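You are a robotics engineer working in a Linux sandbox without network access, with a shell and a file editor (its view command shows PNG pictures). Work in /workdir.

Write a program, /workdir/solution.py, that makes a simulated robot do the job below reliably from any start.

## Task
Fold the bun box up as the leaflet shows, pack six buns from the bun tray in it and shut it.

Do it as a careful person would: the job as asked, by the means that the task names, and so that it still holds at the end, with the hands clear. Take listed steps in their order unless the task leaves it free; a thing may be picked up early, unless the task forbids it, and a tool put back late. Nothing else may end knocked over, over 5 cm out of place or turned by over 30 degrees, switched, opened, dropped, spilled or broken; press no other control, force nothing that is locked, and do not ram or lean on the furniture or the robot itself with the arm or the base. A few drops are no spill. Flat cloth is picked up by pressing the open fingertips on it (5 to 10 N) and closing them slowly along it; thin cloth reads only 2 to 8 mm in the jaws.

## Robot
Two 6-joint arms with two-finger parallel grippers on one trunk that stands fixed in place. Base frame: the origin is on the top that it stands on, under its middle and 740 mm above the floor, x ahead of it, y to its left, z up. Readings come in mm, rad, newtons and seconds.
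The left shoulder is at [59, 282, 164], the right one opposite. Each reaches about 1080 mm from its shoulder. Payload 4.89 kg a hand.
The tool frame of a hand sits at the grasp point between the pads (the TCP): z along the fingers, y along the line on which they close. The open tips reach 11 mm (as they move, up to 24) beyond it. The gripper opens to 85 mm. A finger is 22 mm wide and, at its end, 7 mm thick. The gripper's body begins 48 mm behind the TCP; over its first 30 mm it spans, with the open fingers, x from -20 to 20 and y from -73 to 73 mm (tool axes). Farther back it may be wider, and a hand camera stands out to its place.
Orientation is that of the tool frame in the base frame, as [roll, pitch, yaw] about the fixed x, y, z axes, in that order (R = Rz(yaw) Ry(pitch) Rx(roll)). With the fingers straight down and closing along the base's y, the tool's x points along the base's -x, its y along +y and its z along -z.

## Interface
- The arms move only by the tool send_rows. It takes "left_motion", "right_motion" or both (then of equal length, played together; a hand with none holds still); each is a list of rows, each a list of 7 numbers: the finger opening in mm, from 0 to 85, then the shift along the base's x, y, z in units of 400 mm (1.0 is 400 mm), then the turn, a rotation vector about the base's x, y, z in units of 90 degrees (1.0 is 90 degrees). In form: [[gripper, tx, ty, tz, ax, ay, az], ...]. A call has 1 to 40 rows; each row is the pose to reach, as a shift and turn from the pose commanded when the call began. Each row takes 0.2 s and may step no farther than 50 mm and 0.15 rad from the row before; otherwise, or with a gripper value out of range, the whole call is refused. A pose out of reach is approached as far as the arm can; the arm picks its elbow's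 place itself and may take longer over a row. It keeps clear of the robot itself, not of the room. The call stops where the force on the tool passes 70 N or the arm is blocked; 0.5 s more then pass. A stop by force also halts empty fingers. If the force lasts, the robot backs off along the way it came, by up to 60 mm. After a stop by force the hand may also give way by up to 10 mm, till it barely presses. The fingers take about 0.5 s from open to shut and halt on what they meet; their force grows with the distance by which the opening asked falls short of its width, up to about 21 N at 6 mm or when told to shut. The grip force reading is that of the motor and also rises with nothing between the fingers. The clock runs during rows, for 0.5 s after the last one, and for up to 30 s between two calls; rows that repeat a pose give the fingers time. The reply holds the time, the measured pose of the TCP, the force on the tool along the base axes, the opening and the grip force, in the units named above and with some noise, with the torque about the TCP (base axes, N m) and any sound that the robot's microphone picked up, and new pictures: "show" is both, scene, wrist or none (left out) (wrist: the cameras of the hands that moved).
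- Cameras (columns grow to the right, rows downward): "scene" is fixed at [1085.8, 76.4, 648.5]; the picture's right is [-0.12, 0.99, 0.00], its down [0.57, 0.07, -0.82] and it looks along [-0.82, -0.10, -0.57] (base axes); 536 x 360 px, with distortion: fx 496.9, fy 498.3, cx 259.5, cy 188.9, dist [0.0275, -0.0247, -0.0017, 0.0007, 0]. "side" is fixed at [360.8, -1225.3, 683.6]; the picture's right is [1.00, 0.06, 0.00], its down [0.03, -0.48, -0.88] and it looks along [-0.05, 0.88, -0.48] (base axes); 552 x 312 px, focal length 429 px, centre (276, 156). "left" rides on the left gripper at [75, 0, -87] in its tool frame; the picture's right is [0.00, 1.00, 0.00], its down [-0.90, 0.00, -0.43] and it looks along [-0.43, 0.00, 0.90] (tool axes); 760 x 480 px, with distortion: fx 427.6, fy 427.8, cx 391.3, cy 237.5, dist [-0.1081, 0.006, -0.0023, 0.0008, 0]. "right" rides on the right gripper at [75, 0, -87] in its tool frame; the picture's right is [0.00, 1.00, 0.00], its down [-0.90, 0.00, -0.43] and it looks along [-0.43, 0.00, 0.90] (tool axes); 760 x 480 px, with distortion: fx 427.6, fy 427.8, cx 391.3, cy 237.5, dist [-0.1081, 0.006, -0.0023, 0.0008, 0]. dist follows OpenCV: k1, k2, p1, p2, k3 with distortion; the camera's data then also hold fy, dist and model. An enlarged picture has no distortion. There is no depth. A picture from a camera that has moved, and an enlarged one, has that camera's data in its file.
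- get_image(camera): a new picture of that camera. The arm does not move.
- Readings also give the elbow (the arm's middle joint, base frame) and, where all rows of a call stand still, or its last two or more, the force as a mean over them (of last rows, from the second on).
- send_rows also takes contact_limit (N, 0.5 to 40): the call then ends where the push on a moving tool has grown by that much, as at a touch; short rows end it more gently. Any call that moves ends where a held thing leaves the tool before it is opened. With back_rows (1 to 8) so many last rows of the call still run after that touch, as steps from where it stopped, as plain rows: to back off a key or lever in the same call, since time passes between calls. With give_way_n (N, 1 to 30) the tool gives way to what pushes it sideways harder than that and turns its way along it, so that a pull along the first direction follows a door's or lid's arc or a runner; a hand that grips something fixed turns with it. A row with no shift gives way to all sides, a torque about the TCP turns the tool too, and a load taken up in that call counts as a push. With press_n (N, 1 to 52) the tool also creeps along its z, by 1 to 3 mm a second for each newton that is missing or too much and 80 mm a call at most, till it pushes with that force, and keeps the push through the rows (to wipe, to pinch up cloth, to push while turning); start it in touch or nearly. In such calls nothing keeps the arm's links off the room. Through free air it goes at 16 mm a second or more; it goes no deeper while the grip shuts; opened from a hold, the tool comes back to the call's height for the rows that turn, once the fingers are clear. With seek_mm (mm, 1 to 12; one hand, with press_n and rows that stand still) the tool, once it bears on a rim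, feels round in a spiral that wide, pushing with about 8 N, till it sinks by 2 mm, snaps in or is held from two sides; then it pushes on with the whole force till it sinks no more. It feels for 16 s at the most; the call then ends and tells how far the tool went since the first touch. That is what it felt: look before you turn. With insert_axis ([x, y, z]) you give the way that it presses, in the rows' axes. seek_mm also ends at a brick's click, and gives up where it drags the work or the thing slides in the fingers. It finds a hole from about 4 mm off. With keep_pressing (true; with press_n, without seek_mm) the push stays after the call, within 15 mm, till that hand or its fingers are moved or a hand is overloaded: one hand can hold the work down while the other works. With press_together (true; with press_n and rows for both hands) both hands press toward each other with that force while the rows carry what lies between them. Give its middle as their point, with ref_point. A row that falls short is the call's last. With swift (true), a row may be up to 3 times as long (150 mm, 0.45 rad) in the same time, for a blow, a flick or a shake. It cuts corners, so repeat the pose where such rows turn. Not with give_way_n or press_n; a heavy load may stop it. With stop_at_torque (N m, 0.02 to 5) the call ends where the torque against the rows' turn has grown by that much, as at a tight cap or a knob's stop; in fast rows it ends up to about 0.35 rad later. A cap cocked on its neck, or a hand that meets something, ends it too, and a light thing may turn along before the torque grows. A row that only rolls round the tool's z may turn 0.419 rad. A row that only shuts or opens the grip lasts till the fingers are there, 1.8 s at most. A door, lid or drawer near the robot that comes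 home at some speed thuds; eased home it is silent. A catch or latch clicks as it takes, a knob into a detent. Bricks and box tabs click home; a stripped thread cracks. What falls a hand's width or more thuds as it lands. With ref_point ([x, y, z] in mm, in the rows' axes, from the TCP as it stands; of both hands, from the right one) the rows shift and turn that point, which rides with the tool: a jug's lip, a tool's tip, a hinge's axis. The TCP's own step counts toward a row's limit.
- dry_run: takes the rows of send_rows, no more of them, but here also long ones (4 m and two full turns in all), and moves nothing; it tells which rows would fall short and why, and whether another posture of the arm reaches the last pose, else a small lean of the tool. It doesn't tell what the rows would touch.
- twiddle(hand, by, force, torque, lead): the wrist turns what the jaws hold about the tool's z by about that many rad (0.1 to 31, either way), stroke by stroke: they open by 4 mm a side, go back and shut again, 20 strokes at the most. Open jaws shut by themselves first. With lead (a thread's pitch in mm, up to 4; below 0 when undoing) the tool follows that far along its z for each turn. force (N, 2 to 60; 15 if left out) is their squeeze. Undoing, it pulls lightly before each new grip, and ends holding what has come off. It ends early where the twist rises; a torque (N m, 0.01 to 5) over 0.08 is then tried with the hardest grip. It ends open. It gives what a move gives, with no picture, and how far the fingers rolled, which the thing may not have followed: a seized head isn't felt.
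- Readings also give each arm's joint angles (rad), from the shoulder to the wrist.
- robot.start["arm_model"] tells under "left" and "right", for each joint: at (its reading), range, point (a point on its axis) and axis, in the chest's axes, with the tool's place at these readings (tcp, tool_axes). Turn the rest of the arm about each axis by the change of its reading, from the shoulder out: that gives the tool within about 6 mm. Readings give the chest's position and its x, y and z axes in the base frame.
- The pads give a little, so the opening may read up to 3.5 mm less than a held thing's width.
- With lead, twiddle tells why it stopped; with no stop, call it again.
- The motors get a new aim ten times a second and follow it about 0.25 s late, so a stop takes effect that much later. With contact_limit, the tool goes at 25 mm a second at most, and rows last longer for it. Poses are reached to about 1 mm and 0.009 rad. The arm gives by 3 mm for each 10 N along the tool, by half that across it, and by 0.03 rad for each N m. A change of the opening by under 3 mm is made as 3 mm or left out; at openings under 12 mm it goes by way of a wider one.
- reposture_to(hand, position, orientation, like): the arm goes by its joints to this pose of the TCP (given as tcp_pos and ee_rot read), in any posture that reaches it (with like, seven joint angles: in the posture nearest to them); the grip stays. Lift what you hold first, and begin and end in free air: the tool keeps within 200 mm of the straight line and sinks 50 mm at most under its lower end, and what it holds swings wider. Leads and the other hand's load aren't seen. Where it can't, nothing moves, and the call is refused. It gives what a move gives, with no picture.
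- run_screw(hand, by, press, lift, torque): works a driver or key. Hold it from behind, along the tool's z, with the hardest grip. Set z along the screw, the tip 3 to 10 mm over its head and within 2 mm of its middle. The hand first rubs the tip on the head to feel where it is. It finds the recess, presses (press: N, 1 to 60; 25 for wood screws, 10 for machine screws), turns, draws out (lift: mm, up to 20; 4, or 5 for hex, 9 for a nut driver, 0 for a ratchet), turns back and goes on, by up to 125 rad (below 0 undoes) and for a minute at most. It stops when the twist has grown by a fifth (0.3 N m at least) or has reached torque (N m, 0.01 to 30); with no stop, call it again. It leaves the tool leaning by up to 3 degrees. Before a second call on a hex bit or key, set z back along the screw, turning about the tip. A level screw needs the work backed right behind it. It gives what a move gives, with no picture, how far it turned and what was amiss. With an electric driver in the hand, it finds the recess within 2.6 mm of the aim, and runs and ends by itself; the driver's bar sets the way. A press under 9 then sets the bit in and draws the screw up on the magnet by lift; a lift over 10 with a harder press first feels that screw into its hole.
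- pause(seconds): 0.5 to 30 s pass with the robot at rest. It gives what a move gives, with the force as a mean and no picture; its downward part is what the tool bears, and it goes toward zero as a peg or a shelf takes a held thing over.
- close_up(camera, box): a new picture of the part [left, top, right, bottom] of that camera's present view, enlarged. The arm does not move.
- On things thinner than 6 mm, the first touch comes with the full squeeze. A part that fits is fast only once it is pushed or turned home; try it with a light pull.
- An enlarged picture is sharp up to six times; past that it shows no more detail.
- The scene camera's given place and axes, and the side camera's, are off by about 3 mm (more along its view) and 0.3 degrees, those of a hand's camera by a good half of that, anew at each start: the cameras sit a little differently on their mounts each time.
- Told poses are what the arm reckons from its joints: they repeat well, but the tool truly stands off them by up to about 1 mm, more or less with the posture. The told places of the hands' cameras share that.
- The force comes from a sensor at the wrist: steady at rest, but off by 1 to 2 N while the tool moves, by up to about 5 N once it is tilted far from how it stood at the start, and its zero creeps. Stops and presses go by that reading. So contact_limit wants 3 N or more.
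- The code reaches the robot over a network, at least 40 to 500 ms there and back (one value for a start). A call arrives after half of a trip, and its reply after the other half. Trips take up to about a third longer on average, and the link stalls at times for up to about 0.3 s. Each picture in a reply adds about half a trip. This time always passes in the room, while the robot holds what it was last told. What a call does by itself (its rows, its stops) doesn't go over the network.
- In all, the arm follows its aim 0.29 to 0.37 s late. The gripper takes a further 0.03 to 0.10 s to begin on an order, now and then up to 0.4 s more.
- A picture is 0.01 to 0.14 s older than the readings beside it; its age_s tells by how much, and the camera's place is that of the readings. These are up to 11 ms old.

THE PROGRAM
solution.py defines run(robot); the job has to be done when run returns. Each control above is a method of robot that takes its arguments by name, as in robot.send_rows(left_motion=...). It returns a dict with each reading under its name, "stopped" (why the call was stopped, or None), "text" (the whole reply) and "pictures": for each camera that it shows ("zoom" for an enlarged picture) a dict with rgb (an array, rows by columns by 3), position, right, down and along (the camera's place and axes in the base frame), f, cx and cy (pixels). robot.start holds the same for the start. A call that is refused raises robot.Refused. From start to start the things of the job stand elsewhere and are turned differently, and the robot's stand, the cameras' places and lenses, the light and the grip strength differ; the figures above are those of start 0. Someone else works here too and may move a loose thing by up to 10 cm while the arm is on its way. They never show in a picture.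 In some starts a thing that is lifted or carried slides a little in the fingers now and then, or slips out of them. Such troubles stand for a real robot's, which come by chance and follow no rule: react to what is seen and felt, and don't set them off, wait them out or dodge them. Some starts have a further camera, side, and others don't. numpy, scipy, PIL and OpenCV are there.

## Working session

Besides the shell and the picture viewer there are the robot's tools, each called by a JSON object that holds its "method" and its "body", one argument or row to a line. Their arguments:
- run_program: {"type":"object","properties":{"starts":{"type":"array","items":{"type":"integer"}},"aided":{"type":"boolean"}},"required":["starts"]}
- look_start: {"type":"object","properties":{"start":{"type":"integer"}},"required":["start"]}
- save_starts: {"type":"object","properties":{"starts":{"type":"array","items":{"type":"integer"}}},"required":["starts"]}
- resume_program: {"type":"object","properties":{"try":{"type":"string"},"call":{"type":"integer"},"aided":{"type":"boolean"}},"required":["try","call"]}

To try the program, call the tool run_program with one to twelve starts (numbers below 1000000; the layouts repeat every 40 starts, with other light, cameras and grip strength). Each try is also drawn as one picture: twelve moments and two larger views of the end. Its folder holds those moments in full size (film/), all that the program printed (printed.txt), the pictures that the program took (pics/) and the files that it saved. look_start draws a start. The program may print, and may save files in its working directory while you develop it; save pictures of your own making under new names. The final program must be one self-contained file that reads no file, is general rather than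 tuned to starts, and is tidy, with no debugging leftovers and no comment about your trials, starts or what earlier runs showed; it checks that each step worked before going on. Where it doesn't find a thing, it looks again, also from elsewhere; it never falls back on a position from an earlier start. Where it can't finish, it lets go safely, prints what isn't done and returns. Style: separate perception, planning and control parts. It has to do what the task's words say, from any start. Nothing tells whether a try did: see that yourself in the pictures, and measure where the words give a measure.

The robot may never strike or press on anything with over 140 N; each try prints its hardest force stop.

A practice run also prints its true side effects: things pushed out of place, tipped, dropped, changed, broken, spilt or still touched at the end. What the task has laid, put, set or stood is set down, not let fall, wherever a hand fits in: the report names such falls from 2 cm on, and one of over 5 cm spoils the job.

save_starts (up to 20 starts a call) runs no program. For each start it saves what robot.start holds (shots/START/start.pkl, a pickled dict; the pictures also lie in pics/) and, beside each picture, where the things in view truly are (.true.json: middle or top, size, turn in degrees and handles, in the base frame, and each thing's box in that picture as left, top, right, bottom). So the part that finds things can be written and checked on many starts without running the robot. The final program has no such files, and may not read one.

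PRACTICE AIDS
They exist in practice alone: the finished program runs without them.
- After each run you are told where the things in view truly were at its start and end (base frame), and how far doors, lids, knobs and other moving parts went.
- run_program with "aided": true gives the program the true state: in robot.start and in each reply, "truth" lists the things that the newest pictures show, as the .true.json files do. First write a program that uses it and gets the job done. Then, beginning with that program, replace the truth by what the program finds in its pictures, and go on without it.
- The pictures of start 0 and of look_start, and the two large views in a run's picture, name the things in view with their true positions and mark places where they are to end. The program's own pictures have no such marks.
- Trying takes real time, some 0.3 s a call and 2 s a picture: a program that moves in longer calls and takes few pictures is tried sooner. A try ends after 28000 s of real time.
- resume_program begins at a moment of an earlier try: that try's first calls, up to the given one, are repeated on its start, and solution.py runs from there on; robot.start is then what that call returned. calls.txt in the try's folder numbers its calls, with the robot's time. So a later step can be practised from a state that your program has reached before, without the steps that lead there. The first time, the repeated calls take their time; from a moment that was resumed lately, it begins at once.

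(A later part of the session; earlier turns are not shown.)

```bash
cd /workdir && cat tmp/o0.txt tmp/o1.txt | tail -40; cat src/00_head.py src/10_box.py src/20_arm.py
```

```text
0 P L105 P rwR >l(138,-183,3) lwR rbeL >l(213,-133,18) rfeR >l(263,-133,23) lbeR >l(263,-158,78) lfeL frR >l(263,-183,88) flR >l(338,-183,88) rwiL >l(338,-183,43) lwiR >l(363,-158,78) baR >l(313,-158,68) buL buL buL buL buL buL >l(288,-133,58) liR L105 | 279 calls 883s sim, 94s cpu []
2 P lwR rwL lfeL rbeL rfeL >l(448,-159,97) lbeR frL rwiL lwiR flR >l(448,-159,77) baR buL buL buL buL buR buR >l(398,-159,82) liR | 207 calls 688s sim, 41s cpu []
4 P lwR >r(263,-169,56) rwL rfeR >r(338,-169,71) lfeR rbeL >r(313,-194,156) lbeR >r(288,-169,-134) frR >r(188,-94,-129) lwiL rwiR >r(163,-69,-119) flR baL buR buR buR buR buR buR >r(188,-69,-124) liR | 240 calls 764s sim, 53s cpu []
6 P lwR rwL lfeL rbeL rfeL >l(385,-70,101) lbeR frL flR rwiL lwiR baR buL buL buL buL buR buR >l(360,-70,96) liL | 199 calls 647s sim, 38s cpu []
8 P lwR rwL lfeR rbeL rfeL >l(426,-179,115) lbeR frL rwiL lwiR >l(426,-129,100) flL >l(426,-104,85) baR buL buL buL buL buL buR liL | 210 calls 689s sim, 44s cpu []
"""Folds the bun box up, packs six buns in it and shuts it.

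Lengths are in mm and angles in degrees. The parts, in this order: the models of the box and
the arms, perception, planning, control, and the job that ties them together.
"""
import copy
import itertools
import re
from collections import Counter, namedtuple
from contextlib import suppress

import cv2
import numpy as np
from scipy.sparse import csr_matrix
from scipy.sparse.csgraph import dijkstra
from scipy.spatial.transform import Rotation

X, Y, UP = np.eye(3)
DOWN = -UP
HANDS = ('left', 'right')


class Trouble(Exception):
    """A step did not go as planned."""


class NoRoom(Trouble):
    """The planner finds no way."""


class Blocked(Trouble):
    """A move cannot be made. If the controller refuses it, `bodies` are the arms as they would stand."""

    def __init__(self, why, *bodies):
        super().__init__(why)
        self.bodies = bodies


def other(hand):
    return HANDS[hand == 'left']


def sin(degrees):
    return np.sin(np.radians(degrees))


def cos(degrees):
    return np.cos(np.radians(degrees))


def wrap(degrees):
    return (degrees + 180) % 360 - 180


def vec(*values):
    return np.array(values, float)


def dot(a, b):
    return np.einsum('...i,...i->...', a, b)


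def norm(v):
    return np.sqrt(dot(v, v))


def unit(v):
    v = np.asarray(v, float)
    return v / (norm(v)[..., None] + 1e-12)


def turn(axis, degrees):
    return Rotation.from_rotvec(unit(axis) * np.radians(degrees)).as_matrix()


def heading(degrees):
    return np.stack([cos(degrees), sin(degrees), 0 * np.asarray(degrees)], -1)


def yaw_matrix(degrees):
    x = heading(degrees)
    return np.stack([x, np.cross(UP, x), np.broadcast_to(UP, x.shape)], -1)


def to_world(spot, points):
    """Points of a frame that lies on the table at spot (x, y, yaw), in the base frame."""
    return np.asarray(points, float) @ yaw_matrix(spot[2]).T + vec(spot[0], spot[1], 0)


def to_local(spot, points):
    return (np.asarray(points, float) - vec(spot[0], spot[1], 0)) @ yaw_matrix(spot[2])


# ---------------------------------------------------------------- model: the things of the job

# The box frame lies under the middle of the box's floor, with y toward the lid. A panel turns up
# about the line that lies `hinge` along `out` in the flat blank.
Panel = namedtuple('Panel', 'parent out hinge outline')

CARD = 3
BUN_RADIUS, BUN_LEVEL = 26, 23  # of its body, and the height at which it shows widest
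TRAY_HALF = vec(100, 145)
TRAY_PLACES = np.array([(x, y, 0) for x in (-45, 45) for y in (-90, 0, 90)], float)
LEAFLET_HALF_WIDTH, LEAFLET_LENGTH, LEAFLET_LEAN = 210, 300, 28
SIDES = {'left': -1, 'right': 1}
ENDS = {'front': -1, 'back': 1}


def symmetric(*half):
    return np.array(half + tuple((-x, y) for x, y in half[::-1]), float)


def blank_panels():
    panels = {
        'floor': Panel(None, Y, 0, symmetric((99, -74), (99, 74))),
        'front': Panel('floor', -Y, 74, symmetric((99, -125), (99, -74))),
        'rim': Panel('front', -Y, 125, symmetric((97, -132), (97, -125))),
        'inner': Panel('rim', -Y, 132, symmetric((94.5, -179.5), (97, -132))),
        'back': Panel('floor', Y, 74, symmetric((99, 74), (99, 124.5))),
        'lid': Panel('back', Y, 124.5, symmetric((95.5, 124.5), (95.5, 263))),
        'flap': Panel('lid', Y, 263, symmetric((90, 263), (78.5, 305.5))),
    }
    for side, sx in SIDES.items():
        panels[f'{side} wall'] = Panel('floor', sx * X, 99, vec(sx, 1) * vec(
            (99, -71), (150.5, -71), (150.5, 71), (99, 71)))
        panels[f'{side} wing'] = Panel('lid', sx * X, 95, vec(sx, 1) * vec(
            (95, 130), (120, 147), (138.5, 177), (138.5, 240), (95, 257)))
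        for end, sy in ENDS.items():
            panels[f'{side} {end} ear'] = Panel(f'{side} wall', sy * Y, 71, vec(sx, sy) * vec(
                (103, 71), (149, 71), (149, 113), (138, 129.5), (103, 129.5)))
    return panels


PANELS = blank_panels()


def panel_frames(folds):
    """For each panel, the turn and shift that take it from the flat blank to its place."""
    frames = {}
    for name, (parent, out, hinge, _) in PANELS.items():
        R, t = frames.get(parent, (np.eye(3), np.zeros(3)))
        if folds.get(name):
            own, pivot = turn(np.cross(out, UP), folds[name]), out * hinge + UP * CARD / 2
            R, t = R @ own, t + R @ (pivot - own @ pivot)
        frames[name] = R, t
    return frames


def on_panel(frame, points, level=CARD / 2):
    R, t = frame
    return np.asarray(points) @ R[:, :2].T + level * R[:, 2] + t


def along_outline(outline, step):
    """Points along a polygon, and its direction at each."""
    points, ways = [], []
    for a, b in zip(outline, np.roll(outline, -1, 0)):
        count = max(1, round(norm(b - a) / step))
        points += [a + (b - a) * (i + 0.5) / count for i in range(count)]
        ways += [unit(b - a)] * count
    return np.array(points), np.array(ways)
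# ---------------------------------------------------------------- model: the arms

Pose = namedtuple('Pose', 'p R gap')
Capsules = namedtuple('Capsules', 'a b r')

SIDE = {'left': 1, 'right': -1}
SHOULDER = {hand: vec(60, 420 * side, 164) for hand, side in SIDE.items()}
UPPER_ARM, FOREARM, WRIST_OFFSET, WRIST_LINK, WRIST_TO_TCP = 425, 392.2, 133.3, 100, 242
CAMERA_TILT = 25.5

# The capsules of an arm: shoulder, upper arm, elbow, forearm, two wrist links, and from HAND on
# the hand's body, palm, camera, two knuckles and, from FINGERS on, two fingers.
ARM_RADII = vec(66, 52, 58, 42, 48, 41, 40, 22, 21, 11, 11, 11, 11)
KEPT_FREE = vec(21, 24, 42, 12, 17, 0, 4, 0, 0, 0, 0, 0, 0)  # by the controller, between the arms
WRIST, HAND, FINGERS = 4, 6, 11


def capsules(*items):
    a, b, r = zip(*items)
    return Capsules(np.array(a, float), np.array(b, float), np.array(r, float))


def join(*groups):
    return Capsules(*(np.concatenate(field) for field in zip(*groups)))


def some(group, index):
    return Capsules(group.a[..., index, :], group.b[..., index, :], group.r[index])


MAST = capsules(((25, 0, 20), (-200, 0, 900), 22), ((0, 0, 0), (0, 0, 25), 50),
                ((15, 0, 70), (-90, 0, 70), 35))
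PEDESTAL = {hand: capsules((at - 164 * UP, at, 76)) for hand, at in SHOULDER.items()}


def distances(one, two):
    """From each capsule of one group to each of another; both may come in batches."""
    a, u, b, v = (np.asarray(part, np.float32)
                  for part in (one.a, one.b - one.a, two.a, two.b - two.a))

    def pairs(p, q):
        return np.tensordot(p, q, (-1, -1)) if q.ndim == 2 else p @ q.swapaxes(-1, -2)

    uu, vv = dot(u, u)[..., None] + 1e-3, dot(v, v)[..., None, :] + 1e-3
    uv, uw = pairs(u, v), dot(u, a)[..., None] - pairs(u, b)
    vw = pairs(a, v) - dot(v, b)[..., None, :]
    ww = dot(a, a)[..., None] + dot(b, b)[..., None, :] - 2 * pairs(a, b)
    s = np.clip((uv * vw - vv * uw) / (1.00001 * uu * vv - uv * uv), 0, 1)
    t = np.clip((uv * s + vw) / vv, 0, 1)
    s = np.clip((uv * t - uw) / uu, 0, 1)
    apart = np.sqrt(abs(ww + s * (s * uu + 2 * (uw - t * uv)) + t * (t * vv - 2 * vw)))
    return apart - np.float32(one.r[:, None] + two.r)


def clearance(one, two):
    return distances(one, two).min((-1, -2))


def tip_reach(gap):
    """How far the fingertips stand out beyond the TCP at this opening."""
    return 24 + 57.15 * (np.sqrt(1 - (np.asarray(gap) / 114.3 - 0.0924) ** 2) - 0.9957)


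def tool_axes(along, closing):
    z = unit(along)
    y = unit(closing - z * dot(closing, z))
    return np.column_stack([np.cross(y, z), y, z])


def tip_at(point, R, gap=0):
    return Pose(point - R[:, 2] * tip_reach(gap), R, gap)


def shifted(pose, by):
    return pose._replace(p=pose.p + by)


def stack(poses):
    return Pose(*(np.array(field, float) for field in zip(*poses)))


def placed(spot, pose):
    """Poses given in the box frame, in the base frame; a batch of spots adds a first axis."""
    spot = np.asarray(spot, float)
    spot = spot.reshape(spot.shape[:-1] + (1,) * np.ndim(pose.gap) + (3,))
    M = yaw_matrix(spot[..., 2])
    p = dot(M, pose.p[..., None, :]) + spot * vec(1, 1, 0)
    return Pose(p, M @ pose.R, pose.gap + 0 * p[..., 0])


def hand_segments(pose):
    """The two ends of each capsule from HAND on."""
    p, (x, y, z) = pose.p, np.moveaxis(pose.R, -1, 0)
    gap = np.asarray(pose.gap, float)[..., None]
    wide = gap / 85
    ends = [(p - 255 * z, p - 135 * z), (p - 76 * z - 22 * y, p - 76 * z + 22 * y),
            (p + 82 * x - 98 * z, p + 45 * x - 116 * z)]
    ends += [(p + s * (52 + 13 * wide) * y - (62 + 22 * wide) * z,
              p + s * (22 + 44 * wide) * y - (26 + 12 * wide) * z) for s in (1, -1)]
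    ends += [(p + s * (gap / 2 + 4) * y - (45 + 5 * wide) * z,
              p + s * (gap / 2 + 2) * y + (tip_reach(gap) - 10) * z) for s in (1, -1)]
    return ends


def as_capsules(ends, radii):
    return Capsules(*(np.stack(np.broadcast_arrays(*field), -2) for field in zip(*ends)), radii)


def hand_capsules(pose):
    return as_capsules(hand_segments(pose), ARM_RADII[HAND:])


def wrist_axes(hand, p, z):
    """The wrist's centre from the shoulder, the arm's plane and the axis of the fifth joint."""
    side = SIDE[hand]
    wrist = p - WRIST_TO_TCP * z - SHOULDER[hand]
    out = np.maximum(norm(wrist[..., :2]), WRIST_OFFSET + 1)
    swing = np.degrees(np.arctan2(wrist[..., 1], wrist[..., 0])
                       + side * np.arcsin(WRIST_OFFSET / out))
    ahead = heading(swing)
    inward = side * np.cross(ahead, UP)
    return wrist, swing, ahead, inward, side * unit(np.cross(inward, z))


class Arm:
    """The joint angles and the capsules of an arm at a pose, or at a batch of poses."""

    def __init__(self, hand, pose):
        z, x = pose.R[..., 2], pose.R[..., 0]
        wrist, self.swing, ahead, inward, fifth = wrist_axes(hand, pose.p, z)
        span = wrist - WRIST_LINK * fifth
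        far, high = dot(span, ahead), span[..., 2]
        self.bend = np.degrees(np.arccos(np.clip(
            (far ** 2 + high ** 2 - UPPER_ARM ** 2 - FOREARM ** 2) / (2 * UPPER_ARM * FOREARM),
            -1, 1)))
        self.lean = np.degrees(np.arctan2(far, high) - np.arctan2(
            FOREARM * sin(self.bend), UPPER_ARM + FOREARM * cos(self.bend)))
        self.roll = np.degrees(np.arctan2(dot(np.cross(fifth, x), z), -dot(fifth, x)))
        base = SHOULDER[hand]
        elbow = base + UPPER_ARM * (ahead * sin(self.lean)[..., None]
                                    + UP * cos(self.lean)[..., None])
        centre = base + wrist
        first = centre - WRIST_LINK * fifth - WRIST_OFFSET * inward
        ends = [(base + 38 * inward, base + 150 * inward),
                (base + 138 * inward, elbow + 138 * inward),
                (elbow + 20 * inward, elbow + 145 * inward), (elbow, first),
                (first, first + 110 * inward), (centre - 122 * fifth, centre)]
        self.hand = hand
        self.body = as_capsules(ends + hand_segments(pose), ARM_RADII)

    def own_margin(self):
        """How far the arm is from its joints' ends and from its own pedestal and shoulder."""
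        joints = np.minimum.reduce([2 * (168 - abs(self.roll)), 3 * (160 - self.bend),
                                    self.bend - 15, 160 - abs(self.swing)])
        return np.minimum.reduce([
            joints,
            clearance(some(self.body, slice(WRIST, None)), PEDESTAL[self.hand]) - 16,
            clearance(some(self.body, slice(WRIST + 1, None)), some(self.body, slice(2))) - 20])


def rolled(hand, p, z, roll):
    """The tool's axes, given its z and the angle of the last joint."""
    fifth = wrist_axes(hand, p, z)[4]
    x = np.cross(z, fifth) * sin(roll)[..., None] - fifth * cos(roll)[..., None]
    return np.stack([x, np.cross(z, x), z], -1)


def stance_of(hand, pose):
    """A pose as numbers between which the arm moves well.

    They are the TCP's bearing and distance from the shoulder, its height, two tilts and the roll.
    """
    out = pose.p - SHOULDER[hand]
    bearing = np.degrees(np.arctan2(out[1], out[0]))
    tilts = (pose.R[:, 2] @ yaw_matrix(bearing))[:2]
    return vec(bearing, norm(out[:2]), pose.p[2], *tilts, Arm(hand, pose).roll)


def posed(hand, stances, gap):
    bearing, out, height, ahead, aside, roll = np.moveaxis(stances, -1, 0)
    p = SHOULDER[hand] * (1, 1, 0) + out[..., None] * heading(bearing) + height[..., None] * UP
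    z = np.stack([ahead, aside, -np.sqrt(1 - ahead ** 2 - aside ** 2)], -1)
    z = dot(yaw_matrix(bearing), z[..., None, :])
    return Pose(p, rolled(hand, p, z, roll), gap + 0 * roll)
```

```bash
cd /workdir && cat src/60_job.py
```

```text
# ---------------------------------------------------------------- the job: looking and getting about

GLANCES = ((26, 50), (58, 50), (40, 300), (58, -150))  # a hand's tilt, and the x that it looks toward
LID_SHAPES = [dict(zip(('back', 'lid', 'flap'), angles)) for angles in (  # from shut to open
    (89, 92, 88), (87, 78, 88), (68, 55, 62), (50, 50, 54), (44, 9, 54))]


def glance(hand, pose, tilt, x):
    """The pose in which a hand looks toward the robot's middle, its wrist staying where it is."""
    wrist = pose.p - WRIST_TO_TCP * pose.R[:, 2]
    way = unit((vec(x, 100 * SIDE[hand], 0) - wrist) * (1, 1, 0))
    z = way * sin(tilt) + DOWN * cos(tilt)
    return Pose(wrist + WRIST_TO_TCP * z, tool_axes(z, np.cross(z, way)), pose.gap)


def apart(one, two):
    """How far a thing's outer parts move from one spot to the other."""
    return norm(one[:2] - two[:2]) + 3 * abs(wrap(one[2] - two[2]))


class Bench:
    """What is known of the things on the table, and the looks and moves that keep it known."""

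    def __init__(self, robot):
        self.arms, self.caution, self.random = Arms(robot), Caution(), np.random.default_rng(0)
        self.rest, self.tried = dict(self.arms.aim), Counter()
        self.room, self.spot, self.folds, self.filled = None, None, {}, set()

    def things(self, but=None):
        packed = [bun_capsule(to_world(self.spot, Pack.PLACES[i])) for i in self.filled]
        return join(self.room.things(but), lying(self.spot, box_capsules(self.folds)), *packed)

    def travel(self, goals, holding=False):
        """Takes each hand to the first of its poses. A hand without any makes way."""
        for _ in range(6):
            try:
                for hand, poses in plan_travel(self.room, self.things(), self.arms.aim, goals, self.random):
                    self.arms.fly(hand, poses, holding=holding and hand in goals, asking=True)
                return
            except Blocked as blocked:
                self.caution.learn(blocked)
        raise NoRoom('the controller refuses every way')

    def go_to_rest(self):
        self.travel({hand: stack([hover(pose, 290)]) for hand, pose in self.rest.items()})

    def glances(self):
        """From where they rest, the hands look toward the robot. Gives all the views so far."""
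        views = self.arms.views(HANDS)
        for count, (tilt, x) in enumerate(GLANCES):
            for hand in HANDS:
                self.arms.fly(hand, [glance(hand, self.rest[hand], tilt, x)])
            views += self.arms.views(HANDS)
            if count:
                yield views + self.arms.views(['scene'])

    def survey(self):
        """Finds the blank, the tray and its buns, the leaflet and the table's edge."""
        for views, lead in zip(self.glances(), (30, 30, 5)):
            box = fit_box(views, search_box(views, {}), {}, {})
            tray, buns = search_tray(views)
            beyond = vec(*to_world(box.spot, 400 * Y)[:2], box.spot[2])
            leaflet, match = search_leaflet(views[2:], spots_near(beyond, 500, 300, 60))
            on_table = np.vstack([to_world(box.spot, [0 * UP]), to_world(tray, TRAY_PLACES), 0 * UP])
            edge, clear_by = search_table_edge(views, leaflet, on_table)
            if box.share > 0.5 and np.median(buns) > 0.4 and match > 0.3 and clear_by > lead:
                self.spot = box.spot
                self.room = Room(edge, leaflet, tray, list(to_world(tray, TRAY_PLACES)), self.caution)
                return
        raise Trouble('the box, the tray and the leaflet are not all to be seen')

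    def looks_at(self, point):
        """Views of a point from above, by one hand after the other."""
        for hand, pose in plan_looks(self.room, self.things(), self.arms.aim, point):
            try:
                self.travel({hand: stack([pose])})
            except NoRoom:
                continue
            yield self.arms.views([hand, other(hand), 'scene'])

    def fit(self, views, shapes):
        """The best fit of the box in one of these shapes; where it was, or else farther off."""
        def fitted(spot, folds):
            return fit_box(views, spot, folds, {name: 8 if name in LID_SHAPES[0] else 3 for name in folds})

        fits = [fitted(self.spot, folds) for folds in shapes]
        if max(fit.share for fit in fits) < 0.65:
            fits += [fitted(search_box(views, folds, self.spot[:2]), folds) for folds in shapes]
        return max(fits, key=lambda fit: fit.share)

    def find_box(self, *shapes, anywhere=False):
        """Looks where the box is now; `anywhere` lets the hands go for a better view."""
        for views in itertools.chain([self.arms.views()], self.looks_at(self.spot) if anywhere else ()):
            fit = self.fit(views, shapes or [self.folds])
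            if fit.share > 0.45 and fit.error < 4.5:
                self.spot = fit.spot
                return views, fit
        raise Trouble('the box does not look as it should')

    def find_leaflet(self):
        self.go_to_rest()
        for views in self.glances():
            leaflet, match = search_leaflet(views[2:], spots_near(self.room.leaflet, 180, 140, 35))
            if match > 0.35:
                self.room = self.room.having(leaflet=leaflet)
                return
        raise Trouble('the leaflet is not to be seen')

    def places(self):
        return to_world(self.spot, Pack.PLACES * (1, 1, 0))

    def take_stock(self):
        """Looks whether the packed buns are in their places, and finds all the others anew."""
        loose, hands = [], [self.arms.aim[hand].p for hand in HANDS]
        hands.sort(key=lambda at: norm(at[:2] - self.room.tray[:2]))
        for point in (self.spot, self.room.tray, hands[0], (self.room.tray + self.spot) / 2, hands[1]):
            for views in itertools.islice(self.looks_at(point), 1):
                if point is self.spot:
                    self.spot = self.fit(views, [self.folds]).spot
                    self.filled = {i for i in self.filled if shows_bun(views[0], self.places()[i]) > -0.3}
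                known = loose + [self.places()[i] for i in self.filled]
                loose += [bun for bun in find_buns(views[0]) if all(norm(bun - at) > 20 for at in known)]
            if len(loose) + len(self.filled) >= len(Pack.PLACES):
                break
        self.room = self.room.having(buns=loose, tray=follow_tray(self.room.tray, self.room.buns, loose))

    def carry(self, hand, grip, path):
        """Slides the box along a path of spots."""
        spots = np.vstack([path[:1], path, path[-1:]])
        spots[:, 2] = np.unwrap(spots[:, 2], period=360)
        spots = np.vstack([(spots[:-2] + 2 * spots[1:-1] + spots[2:]) / 4, spots[-1:]])
        ahead = placed(spots, grip.down)
        self.travel({hand: stack([placed(self.spot, rows_of(grip.poses, 0)), *zip(*ahead)])})
        self.find_box()
        if apart(self.spot, path[0]) > 30:
            raise Trouble('the box has been moved')
        if isinstance(grip, Drag):
            return self.drag(hand, grip, spots)
        worker = Worker(self.arms, hand, self.spot)
        worker.pinch(grip)
        if self.arms.move(hand, [Pose(p, R, 0) for p, R, _ in zip(*ahead)][1:], 15, contact_limit=15):
            raise Blocked('the box has caught on something')
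        worker.let_go(grip)
        self.spot = spots[-1]
        self.find_box()

    def drag(self, hand, grip, spots):
        """The blank lags behind the fingers, so it is drawn on in strokes."""
        for _ in range(4 + len(spots) // 2):
            nearest = np.argmin(norm(spots[:, :2] - self.spot[:2]))
            way = (spots[min(nearest + 4, len(spots) - 1)] - self.spot) * (1, 1, 0)
            if norm(way) < 5:
                return
            stroke = way + unit(way) * min(0.4 * norm(way), 15)
            Worker(self.arms, hand, self.spot).lower(shifted(grip.down, 4 * UP))
            self.arms.press(hand, 11)
            self.arms.move(hand, [shifted(self.arms.aim[hand], stroke)], 12, press_n=11)
            self.arms.lift(hand, grip.poses.p[0, 2])
            self.spot = self.spot + 0.7 * stroke
            self.find_box()

    def reach_for_leaflet(self, goal):
        """Brings a hand over the leaflet's edge. Gives the hand and its grip."""
        for hand, grip in plan_leaflet_grips(self.room, self.things(self.room.board), goal, self.tried):
            poses = [pose for spot in (self.room.leaflet, goal) for pose in zip(*placed(spot, grip.poses))]
            with suppress(NoRoom):
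                self.travel({hand: stack(poses)})
                return hand, grip
        raise NoRoom('no hand can take the leaflet')

    def slide_leaflet(self, goal):
        """Takes the leaflet by its edge and slides it to a spot."""
        start = self.room.leaflet
        if apart(start, goal) < 30:
            return
        self.go_to_rest()
        self.room.keep_within(self.room.having(leaflet=goal))
        hand, grip = self.reach_for_leaflet(goal)
        try:
            self.arms.try_out(hand, [placed(start, grip.down), placed(goal, grip.down)])
            Worker(self.arms, hand, start).slide_edge(grip, goal)
        except Trouble:
            self.tried['leaflet', grip.slant] += 1
            raise
        self.room = self.room.having(leaflet=goal)
        self.find_leaflet()
        if apart(self.room.leaflet, goal) > 40:
            raise Trouble('the leaflet has not come along')


# ---------------------------------------------------------------- the job: its steps

STAGES = [[f'{side} wall' for side in SIDES],
          [f'{side} {end} ear' for side in SIDES for end in ENDS], ['front'],
          [f'{side} wing' for side in SIDES] + ['flap'], ['back']]
SKILLS = {Swing: Worker.swing, EarPush: Worker.turn_ear, FrontSwing: Worker.lock_front,
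          BackSwing: Worker.raise_back}
MOST_TRIES = 7  # at one step


class Job(Bench):
    def __init__(self, robot):
        super().__init__(robot)
        self.done, self.plan, self.may_slide = [], [], True

    def bun_grips(self, bun):
        return plan_bun_grips(self.room, self.things(bun), bun, self.arms.aim)

    def stages(self):
        """The tasks that are left."""
        stages = [[Task(name, HANDS) for name in stage if name not in self.done] for stage in STAGES]
        if len(self.filled) < len(Pack.PLACES):
            reach = {tuple(self.bun_grips(bun)) for bun in self.room.buns}
            if not any(reach):
                raise Trouble('no bun is within reach')
            stages.append([Task('bun', hands) for hands in sorted(reach) if hands])
        return tuple(tuple(stage) for stage in [*stages, [Task('lid', HANDS)]] if stage)

    def make_plan(self):
        """Plans the rest of the job. The leaflet is slid aside only if there is no room otherwise."""
        plan = Planner(self.room, self.tried, self.random).plan(State(self.spot, self.folds, self.stages()))
        if self.may_slide and (not plan or plan[-1].then.stages):
            goal, gain = leaflet_aside(self.room)
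            if gain > 8 and leaflet_distance(goal, to_world(self.spot, box_points(self.folds))).min() > 0:
                self.may_slide = False
                self.persist(lambda: self.slide_leaflet(goal), self.find_leaflet)
                return self.make_plan()
        if not plan:
            raise NoRoom('there is no room for the next step')
        return plan

    def get_ready(self):
        """Gives the way to do the next step, once the box lies where the hands can do it."""
        stages = self.stages()
        while self.plan and without(stages, self.plan[0].choice.step.name, self.plan[0].choice.hand) == stages:
            del self.plan[0]
        for _ in range(5):
            self.plan = self.plan or self.make_plan()
            carries, choice, then = self.plan[0]
            self.plan[0] = Turn([], choice, then)
            for carry in carries:
                if apart(self.spot, carry.path[0]) < 25:
                    self.carry(*carry)
            if apart(self.spot, choice.spot) < 40 and still_fits(self.room, self.spot, choice, self.random):
                return choice
            self.plan = []
        raise Trouble('the box does not go where it is needed')

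    def hover_over(self, choice, goals):
        """Brings the hands to their places, and makes sure that the box is still under them."""
        self.travel(goals)
        before = self.spot
        self.find_box()
        if apart(before, self.spot) > 25 or not still_fits(self.room, self.spot, choice, self.random):
            raise Trouble('the box has been moved')
        return [Worker(self.arms, hand, self.spot) for hand in goals]

    def confirm(self, step):
        """Makes sure that the box has the shape that the step was to give it."""
        views, _ = self.find_box(step.after, self.folds, anywhere=True)
        for views in itertools.chain([views], self.looks_at(self.spot)):
            rather = shows_rather(views, self.spot, step.after, self.folds)
            if abs(rather) > 0.3:
                break
        if rather < 0.1:
            raise Trouble(f'the {step.name} has not stayed')
        self.folds = step.after
        self.done.append(step.name)

    def fold(self, choice):
        work, hold = choice.work, choice.hold
        worker, holder = self.hover_over(choice, {choice.hand: placed(self.spot, work.poses),
                                                  other(choice.hand): placed(self.spot, hold.poses)})
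        holder.hold(hold, work.holding)
        worker.try_out(work)
        SKILLS[type(work)](worker, work)
        worker.leave(work)
        holder.let_go(hold)
        self.confirm(choice.step)

    def take_bun(self, hand, then):
        """Takes the bun that lies nearest to the box. Gives the pose in which it was gripped."""
        bun = min((bun for bun in self.room.buns if hand in self.bun_grips(bun)),
                  key=lambda bun: norm(bun[:2] - self.spot[:2]))
        poses = self.bun_grips(bun)[hand]
        self.travel({hand: stack([*zip(*poses), *zip(*then)])})
        found = [each for each in find_buns(*self.arms.views([hand])) if norm(each - bun) < 20]
        if not found:
            raise Trouble('the bun has been moved')
        grip = shifted(rows_of(poses, 1), found[0] - bun)
        if self.arms.ease_down(hand, grip, 24):
            raise Trouble('a finger came down on something')
        self.arms.grip(hand, BUN_GRIP)
        if not self.arms.holds(hand):
            raise Trouble('the jaws did not get the bun')
        self.room.buns = [each for each in self.room.buns if each is not bun]
        return grip._replace(gap=BUN_GRIP)

    def set_bun_down(self, hand, pose):
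        self.arms.ease_down(hand, pose, 15)
        self.arms.grip(hand, BUN_GRIP + 10)
        self.arms.lift(hand, 130)

    def pack(self, choice):
        """Takes a loose bun and sets it down on a free place in the box."""
        hand, place = choice.hand, min(set(range(len(Pack.PLACES))) - self.filled)
        down = around_bun(Pack.PLACES[place], choice.work.R)._replace(gap=BUN_GRIP)
        grip = self.take_bun(hand, placed(self.spot, choice.work.poses))
        try:
            self.arms.lift(hand, 100, holding=True)
            self.travel({hand: placed(self.spot, stack([hover(down, 105), down]))}, holding=True)
            before = self.spot
            self.find_box()
            if apart(before, self.spot) > 25 or not self.arms.holds(hand):
                raise Trouble('the bun or the box is not where it was')
        except Trouble:
            if self.arms.holds(hand):
                self.travel({hand: stack([hover(grip, 105), grip])})
                self.set_bun_down(hand, grip)
            raise
        self.set_bun_down(hand, placed(self.spot, down))
        self.filled.add(place)

    def check_packed(self):
        self.take_stock()
        if len(self.filled) < len(Pack.PLACES):
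            raise Trouble('not all the buns lie in their places')
        self.done.append('buns')

    def shut(self, choice):
        work, hold, hand = choice.work, choice.hold, choice.hand
        laid = {**self.folds, 'back': 90, 'lid': 70}
        waiting, route = plan_waiting(
            self.room, join(self.room.things(), lying(self.spot, box_capsules(laid))), other(hand),
            placed(self.spot, rows_of(hold.poses, 0)),
            swept(hand, placed(self.spot, work.poses)),
            Arm(hand, placed(self.spot, work.laying(160))).body, self.random)
        worker, stop = self.hover_over(choice, {hand: placed(self.spot, work.poses),
                                                other(hand): stack([waiting])})
        worker.try_out(work)
        worker.lay_lid(work)
        self.arms.fly(stop.hand, route)
        stop.back_up(hold, worker, work)
        worker.tuck_flap(work)
        worker.press_lid(work)
        stop.move([hold.at(20)], 8)
        stop.leave(hold)
        self.arms.lift(hand, HOVER)
        self.spot = self.spot + worker.offset * (1, 1, 0)
        self.find_lid()
        if 'lid' not in self.done:
            raise Trouble('the lid has not stayed shut')

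    def find_lid(self):
        """Looks how far the lid stands open, and notes it as done if it is shut."""
        fit = self.find_box(*({**self.folds, **shape} for shape in LID_SHAPES), anywhere=True)[1]
        self.folds = {**self.folds, **{name: fit.folds[name] for name in LID_SHAPES[0]}}
        if self.folds['back'] + self.folds['lid'] > 174:
            self.done.append('lid')

    def next_step(self):
        if 'lid' in self.done:
            return None
        if len(self.filled) == len(Pack.PLACES) and 'buns' not in self.done:
            return self.check_packed()
        choice = self.get_ready()
        try:
            {'bun': self.pack, 'lid': self.shut}.get(choice.step.name, self.fold)(choice)
        except Trouble:
            self.tried[choice.step.name, choice.step.works.index(choice.work)] += 1
            raise

    def let_go(self):
        """Opens the jaws a little and lifts the hands, the higher one first."""
        for hand in sorted(HANDS, key=lambda hand: -self.arms.aim[hand].p[2]):
            self.arms.settle(hand)
            pose = self.arms.measured(hand)
            if pose.p[2] < 260:
                with suppress(Blocked):
                    if pose.gap > 0.5:
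                        self.arms.grip(hand, min(85, pose.gap + 12))
                    if pose.p[2] < 120:
                        self.arms.lift(hand, 130)

    def look_again(self):
        """Finds out how things stand after a step that went wrong."""
        self.plan = []
        if 'buns' in self.done:
            self.find_lid()
        elif 'back' in self.done:
            self.find_box(anywhere=True)
            self.take_stock()
        else:
            self.find_box(anywhere=True)

    def persist(self, action, recover):
        """Does something, and tries again while that goes wrong."""
        for count in range(MOST_TRIES):
            try:
                if count:
                    self.let_go()
                    recover()
                return action()
            except Trouble as trouble:
                if count == MOST_TRIES - 1:
                    raise
                print(f'Trying again: {trouble}.')
                if isinstance(trouble, Blocked):
                    self.caution.learn(trouble)

    def work(self):
        if not self.room:
            self.survey()
        while 'lid' not in self.done:
            self.persist(self.next_step, self.look_again)
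            self.caution.forget()

    def tidy_up(self):
        self.let_go()
        if self.room.leaflet is not self.room.home:
            self.persist(lambda: self.slide_leaflet(self.room.home), self.find_leaflet)
        self.go_to_rest()


def run(robot):
    job = Job(robot)
    try:
        job.work()
    except Trouble as trouble:
        missing = [name for name in [*sum(STAGES, []), 'buns', 'lid'] if name not in job.done]
        print(f'Giving up: {trouble}. Not done: {", ".join(missing)}.')
    try:
        if job.room:
            job.tidy_up()
    except Trouble as trouble:
        print(f'Not tidied up: {trouble}.')
```

```bash
cd /workdir && cat src/50_arms.py src/52_skills.py
```

```text
# ---------------------------------------------------------------- control: the arms

MOST_ROWS, MOST_TURN = 40, 0.14


def rotation_between(one, two):
    return Rotation.from_matrix(two.R @ one.R.T).as_rotvec()


def as_rows(start, poses):
    return [[float(number) for number in (pose.gap, *(pose.p - start.p) / 400,
                                          *rotation_between(start, pose) * 2 / np.pi)]
            for pose in poses]


def spaced(start, poses, step):
    """The poses, with more between them where they lie farther apart than a row may go."""
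    rows = []
    for pose in poses:
        shift, rotation = pose.p - start.p, rotation_between(start, pose)
        count = max(1, int(np.ceil(max(norm(shift) / step, norm(rotation) / MOST_TURN) - 1e-6)))
        rows += [Pose(start.p + shift * part, Rotation.from_rotvec(rotation * part).as_matrix()
                      @ start.R, pose.gap) for part in np.arange(1, count + 1) / count]
        start = pose
    return rows


class Arms:
    """Moves the hands by poses in the base frame, and reads the robot's senses."""

    def __init__(self, robot):
        self.robot, self.reply, self.heard = robot, robot.start, ''
        self.aim = {hand: self.measured(hand) for hand in HANDS}

    def measured(self, hand):
        return Pose(vec(*self.reply[f'{hand}_tcp_pos']),
                    Rotation.from_euler('xyz', self.reply[f'{hand}_ee_rot']).as_matrix(),
                    float(np.clip(self.reply[f'{hand}_finger_gap'], 0, 85)))

    def force(self, hand):
        return vec(*self.reply[f'{hand}_force'])

    def holds(self, hand):
        """Whether the open jaws squeeze something. A light grip may read as none for a moment."""
        for _ in range(4):
            if self.reply[f'{hand}_finger_force'] > 0.45:
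                return True
            self.wait(0.5)
        return False

    def settle(self, hand):
        """Counts the next move from where the hand is, which makes up for what it is off."""
        self.aim[hand] = self.measured(hand)._replace(gap=self.aim[hand].gap)

    def check_reach(self, hand, rows, text):
        """Raises Blocked if the controller's reply tells of a row that falls short."""
        if short := re.search(r'(?:out of reach|fall short).*?\(row (\d+): ([^;)]*)', text):
            raise Blocked(f'{short[2]} ({hand} hand)', Arm(hand, rows[int(short[1]) - 1]).body,
                          Arm(other(hand), self.aim[other(hand)]).body)

    def ask(self, hand, rows):
        """Makes sure, without moving, that the controller takes the hand through the rows."""
        reply = self.robot.dry_run(**{f'{hand}_motion': as_rows(self.aim[hand], rows)})
        self.check_reach(hand, rows, reply['text'])

    def try_out(self, hand, poses):
        rows = spaced(self.aim[hand], poses, 20)
        self.ask(hand, [rows[int(i)] for i in np.linspace(0, len(rows) - 1, min(len(rows), MOST_ROWS))])

    def call(self, hand, rows, asking=False, **options):
        """Sends as many of the rows as go in one call. Gives the rest, and why it stopped."""
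        aim = self.aim[hand]
        sent = list(itertools.takewhile(lambda row: norm(rotation_between(aim, row)) < 2.6,
                                        rows[:MOST_ROWS]))
        try:
            if asking:
                self.ask(hand, sent)
            self.reply = self.robot.send_rows(**{f'{hand}_motion': as_rows(aim, sent)}, **options)
        except self.robot.Refused as refusal:
            raise Trouble(f'a move was refused: {refusal}') from refusal
        text, stopped = self.reply['text'], self.reply['stopped'] or ''
        self.heard += ' '.join(re.findall('heard:(.*)', text))
        row = re.search(r'row (\d+)', stopped)
        done = int(row[1]) if row else len(sent)
        self.aim[hand] = rows[done - 1]
        short = any(float(shift) > 2.5 or float(angle) > 0.1
                    for shift, angle in re.findall(r'short by ([\d.]+) mm and ([\d.]+) rad', text))
        if stopped or short or 'press_n' in options:
            self.settle(hand)
        if short:
            self.check_reach(hand, sent, text)
        return rows[done - bool(stopped):], stopped

    def move(self, hand, poses, step=45, holding=False, **options):
        """Moves through the poses. With a contact_limit, tells whether the hand met something."""
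        for _ in range(12):
            poses, stopped = self.call(hand, spaced(self.aim[hand], poses, step), **options)
            if 'as much as was asked' in stopped:
                return True
            if stopped and ('left the tool' not in stopped or holding and not self.holds(hand)):
                break
            if not poses:
                return False
        raise Trouble(f'the {hand} hand: {stopped}')

    def fly(self, hand, poses, step=45, holding=False, **options):
        """A move that ends in free air."""
        self.move(hand, poses, step, holding, **options)
        self.settle(hand)

    def lower(self, hand, pose, holding=False):
        """Goes over a pose, and down to it more slowly."""
        over = pose._replace(p=vec(*pose.p[:2], max(self.aim[hand].p[2], pose.p[2] + 12)))
        near = spaced(over, [shifted(pose, 12 * UP)], 28)
        self.fly(hand, [over, *near, *spaced(near[-1], [pose], 6)], holding=holding)

    def ease_down(self, hand, pose, last):
        """Goes down to a pose, feeling its way over the last stretch. Tells whether it met something."""
        self.lower(hand, shifted(pose, last * UP))
        return self.move(hand, [pose], last / 12, contact_limit=3)

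    def lift(self, hand, height, holding=False):
        """Goes straight up, slowly at first."""
        pose = self.aim[hand]
        self.fly(hand, [shifted(pose, 6 * UP), shifted(pose, 16 * UP),
                        hover(shifted(pose, 16 * UP), height)], 35, holding)

    def grip(self, hand, gap):
        """Sets the jaws' opening and gives what they then measure."""
        self.move(hand, [self.aim[hand]._replace(gap=gap)] * 3)
        return self.measured(hand).gap

    def press(self, hand, force, **options):
        """Presses straight down."""
        before = self.force(hand)[2]
        for _ in range(3):
            self.move(hand, [self.aim[hand]] * 5, press_n=force, insert_axis=[0, 0, -1], **options)
            if self.force(hand)[2] - before > 0.6 * force:
                return
        raise Trouble(f'the {hand} hand finds nothing to press on')

    def wait(self, seconds):
        self.reply = self.robot.pause(seconds=seconds)

    def views(self, cameras=(*HANDS, 'scene')):
        bodies = {hand: Arm(hand, self.measured(hand)).body for hand in HANDS}
        views = []
        for camera in cameras:
            blockers = join(MAST, *PEDESTAL.values(), *(
                some(body, np.r_[:WRIST, HAND + 3:FINGERS + 2]) if hand == camera else body
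                for hand, body in bodies.items()))
            picture = self.robot.get_image(camera=camera)['pictures'][camera]
            views.append(View(picture, blockers, 1.5 if camera in HANDS else 4))
        return views
# ---------------------------------------------------------------- control: working the card

BUN_GRIP = 47  # the jaws' opening that holds a bun without denting it
SET_TIME = 10  # seconds for which a crease is held past its place, so that it stays


class Worker:
    """One hand at the box. It takes poses in the box frame, put right by what it has felt."""

    def __init__(self, arms, hand, spot):
        self.arms, self.hand, self.spot, self.offset = arms, hand, spot, np.zeros(3)

    def placed(self, pose):
        return shifted(placed(self.spot, pose), self.offset)

    def move(self, poses, step, **options):
        return self.arms.move(self.hand, [self.placed(pose) for pose in poses], step, **options)

    def lower(self, pose):
        self.arms.lower(self.hand, self.placed(pose))

    def try_out(self, way):
        self.arms.try_out(self.hand, [self.placed(Pose(*pose)) for pose in zip(*way.poses)])

    def leave(self, way):
        self.arms.lift(self.hand, way.poses.p[0, 2])

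    def outward(self, way):
        return yaw_matrix(self.spot[2]) @ way.out

    def feel_table(self, way):
        """Feels for the table beside the card's edge. It is not there where the card overhangs."""
        touch = way.at(0, way.radius)
        self.lower(way.start)
        on_table = self.move([shifted(touch, 8 * way.out + 2.5 * DOWN)], 1.2, contact_limit=3)
        self.offset[2] = self.arms.aim[self.hand].p[2] - touch.p[2]
        if self.offset[2] > 2.3:
            raise Trouble('the finger came down on the card')
        return on_table

    def bear_on_edge(self, way):
        """Brings the side of the fingertip against the card's edge, reaching a little below it.

        An edge that lies on the table is first eased off it; the crease keeps it there. One that
        overhangs is felt for with the very tip, as the finger is thicker above that.
        """
        on_table, outward = self.feel_table(way), self.outward(way)
        free, rise = self.arms.force(self.hand), (0 if on_table else 1.8) * UP
        if not on_table:
            self.move([shifted(way.at(0, way.radius + 9), rise)] * 2, 3)
        for _ in range(4):
            self.move([shifted(way.at(0, way.radius - 7), rise)], 1.5, contact_limit=4)
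            self.offset += ((self.arms.aim[self.hand].p - self.placed(way.at(0, way.radius)).p)
                            @ outward * outward)
            if on_table:
                eased = [way.at(angle, way.radius - 3) for angle in (0, 0, 0, 1, 2, 3, 3.5, 3.5)]
                self.move(eased + [way.at(angle, way.radius + 3) for angle in (3.5, 3.5, 0, 0)], 2)
            else:
                self.move([way.at(0, way.radius + 2)] * 2, 2)
            self.move([way.at(0, way.radius - 3)] * 3, 2)
            if (self.arms.force(self.hand) - free) @ outward > 5:
                return
            if self.offset @ outward < -12:
                break
        raise Trouble("the finger does not find the card's edge")

    def hold(self, way, force):
        if isinstance(way, Pinch):
            self.pinch(way)
        else:
            self.lower(way.above)
            self.arms.press(self.hand, force, keep_pressing=True)

    def pinch(self, way):
        self.lower(way.down)
        if not 0.5 < self.arms.grip(self.hand, 0) < 14:
            raise Trouble('the jaws did not get the wall')

    def let_go(self, way):
        if isinstance(way, Pinch):
            self.arms.grip(self.hand, way.down.gap)
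        self.leave(way)

    def slide_edge(self, way, goal):
        """Goes down until the jaws are round the leaflet's edge, takes it to a spot and lets it go."""
        try:
            if self.move([way.down], 5, contact_limit=4):
                raise Trouble('a finger met the leaflet')
            if not 0.3 < self.arms.grip(self.hand, 0) < 25:
                raise Trouble('the jaws did not get the leaflet')
            self.spot = goal
            self.move([way.down._replace(gap=0)] * 2, 8)
        finally:
            self.arms.grip(self.hand, way.down.gap)
            self.arms.fly(self.hand, [hover(self.arms.aim[self.hand], way.poses.p[0, 2])], 20)

    def swing(self, way):
        """Folds a flat panel up and past its place, from where it springs back."""
        self.bear_on_edge(way)
        angles = np.r_[0, 2, 5, 9, 14:way.peak:23j, way.peak]
        self.move([way.at(angle, way.radius - 3 - min(angle, 30) / 30) for angle in angles], 6)
        if way.peak > 120:
            self.arms.wait(SET_TIME)
        back = [way.at(angle, way.radius - 3) for angle in np.linspace(way.peak, 100, 6)]
        self.move(back + [way.at(100, way.radius + 10)], 12)

    def turn_ear(self, way):
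        self.lower(way.at(way.BEHIND))
        self.move([way.at(angle) for angle in np.r_[way.BEHIND:way.PEAK:29j, way.PEAK]], 9)
        self.arms.wait(SET_TIME)
        self.move([way.at(angle) for angle in np.r_[way.PEAK:way.CLEAR:7j, way.CLEAR]], 15)

    def lock_front(self, way):
        """Raises the front wall, rolls its top over the ears and pushes the tabs into their slots."""
        self.bear_on_edge(way)
        self.move([way.raised(angle) for angle in np.r_[0, 1.5, 3, 5, 7:45:10j]], 9)
        self.offset[2] = 0
        self.move([way.raised(angle) for angle in np.r_[50:90:9j, 90]]
                  + [way.rolled_over(angle) for angle in np.r_[8:80:11j, 80]], 12)
        self.move([way.rolled_over(80, gap) for gap in (12, 22, 32, 42, 46, 46)], 45)
        self.move([way.tucked(*place) for place in way.TUCK], 4)
        self.arms.heard = ''
        self.snap_in(way)
        self.arms.grip(self.hand, 25)
        self.arms.lift(self.hand, 95)
        self.lower(way.jaws(-70.5, -70.5, 59))
        self.arms.press(self.hand, 20)
        if 'click' not in self.arms.heard:
            raise Trouble('the front wall did not lock')

    def snap_in(self, way):
        """The tabs scrape over the floor: the arm helps the jaws until the two walls lie together."""
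        self.move([way.jaws(-76.5, -52, 5)] * 2 + [way.jaws(-76, -58, 5, 0)] * 4, 4)
        for push in (18, 26, 34):
            if self.arms.measured(self.hand).gap < 11.5:
                break
            rows = [shifted(self.arms.aim[self.hand], rise * UP) for rise in np.linspace(0, 2.5, 10)]
            self.arms.move(self.hand, rows, press_n=push, insert_axis=list(self.outward(way)))
        self.move([way.jaws(-78.5, -62.5, 6, 0)] * 3, 4)

    def raise_back(self, way):
        """Takes the lid and the back wall up by the flap, and lets them spring back."""
        self.lower(way.start)
        self.move([way.at(3, way.radius)], 6)
        angles = np.r_[3, 4, 6:way.peak:27j, way.peak]
        self.move([way.at(angle, way.radius - angle / 25) for angle in angles], 15)
        self.arms.wait(SET_TIME)
        self.move([way.at(angle, way.radius - 4) for angle in np.r_[105:52:14j]]
                  + [way.at(52, way.radius + 25)], 20)

    def lay_lid(self, way):
        """Lays the lid over until its flap hangs just before the front wall."""
        self.lower(way.start)
        self.move([way.laying(angle) for angle in np.r_[way.lid:160:37j, 160]], 10)

    def back_up(self, stop, worker, way):
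        """Pushes the box a little ahead, so that the other hand knows just where it is."""
        self.lower(stop.at(45))
        self.move([stop.at(5)], 12)
        for ahead in (stop.AHEAD / 2, stop.AHEAD):
            self.move([stop.at(-ahead)] * 2, 3)
            pushed = self.arms.measured(self.hand).p - self.placed(stop.at(0)).p
            forward = yaw_matrix(self.spot[2]) @ Y
            worker.offset = pushed @ forward * forward
            worker.move([way.laying(160)], 3)

    def straddle(self, way, places, farther=0):
        self.move([way.straddling(y + farther, *rest) for y, *rest in places], 2)

    def tuck_flap(self, way):
        """Draws the flap in and dips it behind the front wall; farther in, if it meets the wall's top."""
        free = self.arms.force(self.hand)[2]
        self.straddle(way, way.DRAW_IN)
        for farther in (0, 3, 6):
            self.straddle(way, way.DIP, farther)
            if self.arms.force(self.hand)[2] - free < 15:
                return self.straddle(way, way.RELEASE)
            self.straddle(way, way.DIP[:1], farther)
        raise Trouble('the flap does not go in')

    def press_lid(self, way):
        """Presses the lid down until its creases have set."""
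        free = self.arms.force(self.hand)[2]
        for place in way.PRESS:
            self.straddle(way, [place])
            if self.arms.force(self.hand)[2] - free > 10:
                raise Trouble('the lid does not go down')
        self.arms.wait(SET_TIME)
        self.move([shifted(way.straddling(*way.PRESS[-1]), 14 * UP)], 3)
```

```bash
cd /workdir && ./mkd && python3 -c "import ast;ast.parse(open('solution.py').read())" && wc -l solution.py && cat dev/trace.py | head -150
```

```text
2503 solution.py


# ======== development tracing
import time, builtins, pickle, traceback
_t0 = time.time(); _DRY = 1
_log = open('log.txt', 'w')
_N = {'calls': 0, 'clock': 0, 'job': None, 'truth': {}, 'looks': 0, 'pics': []}
def print(*a): builtins.print(f"[{_N['calls']}|{_N['clock']:.0f}|{time.time()-_t0:.0f}]", *a, file=_log, flush=True)
np.set_printoptions(precision=1, suppress=True, linewidth=250)
class _Robot:
    def __init__(s, robot): s.r = robot; s.start = robot.start; s.Refused = robot.Refused
    def __getattr__(s, name):
        def call(**k):
            _N['calls'] += name != 'dry_run' or _DRY
            r = getattr(s.r, name)(**k); _N['clock'] = r.get('clock', _N['clock'])
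            for t in r.get('truth', []): _N['truth'][t['name'] if t['name'] != 'bun' else ('bun', len(_N['truth']))] = t
            if name == 'dry_run' and 'short' in r['text']: print('DRY', r['text'][:250])
            if name == 'get_image': _N['pics'].append((k['camera'], r['pictures'][k['camera']]))
            if name == 'send_rows':
                h = 'left' if 'left_motion' in k else 'right'
                extra = [l for l in r['text'].split('\n') if l and not l.startswith(('left_', 'right_', 'chest', 'clock', 'left joints', 'right joints', 'stopped', 'stops so'))]
                who = [f.name for f in traceback.extract_stack()[:-1] if f.name not in ('call', 'move', 'fly', '<lambda>', 'run', '<module>', 'w')][-2:]
                p = vec(*r[h+'_tcp_pos']); j = _N['job']
                loc = to_local(j.spot, p) if j and j.spot is not None else p
                print('  ', '/'.join(who), h[0], len(k[h+'_motion']), loc, 'F', r[h+'_force'], 'O', r[other(h)+'_force'], 'g', r[h+'_finger_gap'], r[h+'_finger_force'], (r['stopped'] or '').replace('the force on the tool changed by as much as was asked', 'TOUCH').split(';')[0], ' | '.join(extra)[:250])
            return r
        return call
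def _wrap(owner, name, before=None, after=None):
    f = getattr(owner, name) if not isinstance(owner, dict) else owner[name]
    def w(*a, **k):
        if before: before(*a, **k)
        t = time.time(); r = f(*a, **k)
        if after: after(r, time.time()-t, *a, **k)
        return r
    owner.__setitem__(name, w) if isinstance(owner, dict) else setattr(owner, name, w)
def _short(n): return n[8:].replace('left', 'l').replace('right', 'r').replace(' lid ', ' ').replace('front ear', 'fe').replace('back ear', 'be')
def _views0(arms, *a): _N['truth'] = {}; _N['pics'] = []
def _views1(r, t, arms, *a):
    j = _N['job']; _N['looks'] += 1
    pics = {c: {**p, 'rgb': cv2.imencode('.png', p['rgb'])[1]} for c, p in _N['pics']}
    pickle.dump(dict(pics=pics, poses={h: tuple(arms.measured(h)) for h in HANDS}, truth=list(_N['truth'].values()), spot=j.spot, folds=j.folds, filled=j.filled, call=_N['calls']), open(f"look{_N['looks']:03d}.pkl", 'wb'))
_wrap(Arms, 'views', _views0, _views1)
def _fit(f, t, views, spot, folds, *a):
    b = _N['truth'].get('bun box'); e = ''
    if b: d = f.spot - (*b['centre'][:2], b['yaw']); d[2] = wrap(d[2]); e = f"ERR {d} tilt {b['tilt']}"
    print(f"look{_N['looks']} fit", f.spot, f'share {f.share:.2f} sd {f.error:.1f}', e, f'{t:.1f}s', {_short(n): t['now'] for n, t in _N['truth'].items() if 'now' in t and n.startswith('bun box') and abs(t['now']) > .5})
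_wrap(globals(), 'fit_box', None, _fit)
_wrap(globals(), 'shows_rather', None, lambda r, t, *a: print(f'rather {r:.2f}'))
def _plans(r, t, *a): print('PLANNED', len(r), r and not r[-1].then.stages, f'cost {sum(x.choice.cost for x in r):.0f} {t:.0f}s')
_wrap(Planner, 'plan', None, _plans)
_wrap(Job, 'carry', lambda j, hand, grip, path: print('CARRY', hand, type(grip).__name__, grip.lean, path[0], path[-1]))
def _plan(c, t, *a):
    lean = lambda w: round(float(np.degrees(np.arccos(min(1, -w.poses.R[1][2, 2])))))
    print('PLAN', c.step.name, c.hand, f'cost {c.cost:.0f} lean {lean(c.work)}', c.hold and (c.hold.poses.p[1], lean(c.hold)), c.spot)
_wrap(Job, 'get_ready', None, _plan)
def _state(j, *a):
    r = j.room; L = lambda v: np.round(v, 1).tolist()
    print('STATE', repr(dict(call=_N['calls'], spot=L(j.spot), folds={k: float(v) for k, v in j.folds.items()}, done=j.done, filled=sorted(j.filled), room=[L(r.edge), L(r.leaflet), L(r.tray), L(r.buns), L(r.home)], rest={h: [np.round(v, 4).tolist() for v in p] for h, p in j.rest.items()})))
for _n in ('next_step', 'slide_leaflet', 'tidy_up'): _wrap(Job, _n, _state)
_wrap(globals(), 'search_leaflet', None, lambda r, t, *a: print('LEAFLET', r[0], f'{r[1]:.1f} {t:.1f}s'))
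_wrap(globals(), 'search_table_edge', None, lambda r, t, *a: print('EDGE', r[0], f'{r[1]:.1f} {t:.1f}s'))
_wrap(globals(), 'search_tray', None, lambda r, t, *a: print('TRAY', r[0], np.round(r[1] * 100), _N['truth'].get('bun tray', {}).get('centre'), _N['truth'].get('bun tray', {}).get('yaw')))
_wrap(Job, 'reach_for_leaflet', None, lambda r, t, j, goal: print('LGRIP', r[0], r[1].slant, r[1].down.p, r[1].down.R[:, 2] * 100, r[1].cost, j.room.leaflet, goal))
def _buns(r, t, *a):
    T = [vec(*v['centre']) for k, v in _N['truth'].items() if k[0] == 'bun']
    print('BUNS', len(r), 'of', len(T), [(np.round(b[:2]).tolist(), T and round(float(min(norm(b[:2] - x[:2]) for x in T)), 1)) for b in r])
_wrap(globals(), 'find_buns', None, _buns)
_REF = []
def _learn(c, b):
    print('LEARN', b)
    if b.bodies:
        m = distances(*b.bodies) - Caution().to_arm; i = np.unravel_index(m.argmin(), m.shape); print('   nearest', i, round(float(m.min())))
        _REF.append((str(b), [tuple(x) for x in b.bodies])); pickle.dump(_REF, open('refusals.pkl', 'wb'))
_wrap(Caution, 'learn', _learn)
def _init(r, t, j, robot):
    _N['job'] = j
    S = globals().get('RESUME')
    if S:
        _N['calls'] = S['call']; j.spot = vec(*S['spot']); j.folds, j.done, j.filled = S['folds'], S['done'], set(S['filled'])
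        edge, leaflet, tray, buns, home = S['room']
        j.room = Room(vec(*edge), vec(*leaflet), vec(*tray), [vec(*v) for v in buns], j.caution, None if home == leaflet else vec(*home))
        j.rest = {h: Pose(np.array(p), np.array(R), g) for h, (p, R, g) in S['rest'].items()}
_wrap(Job, '__init__', None, _init)
_run = run
def run(robot):
    try: _run(_Robot(robot))
    except Exception: print(traceback.format_exc())
    print('END')
```

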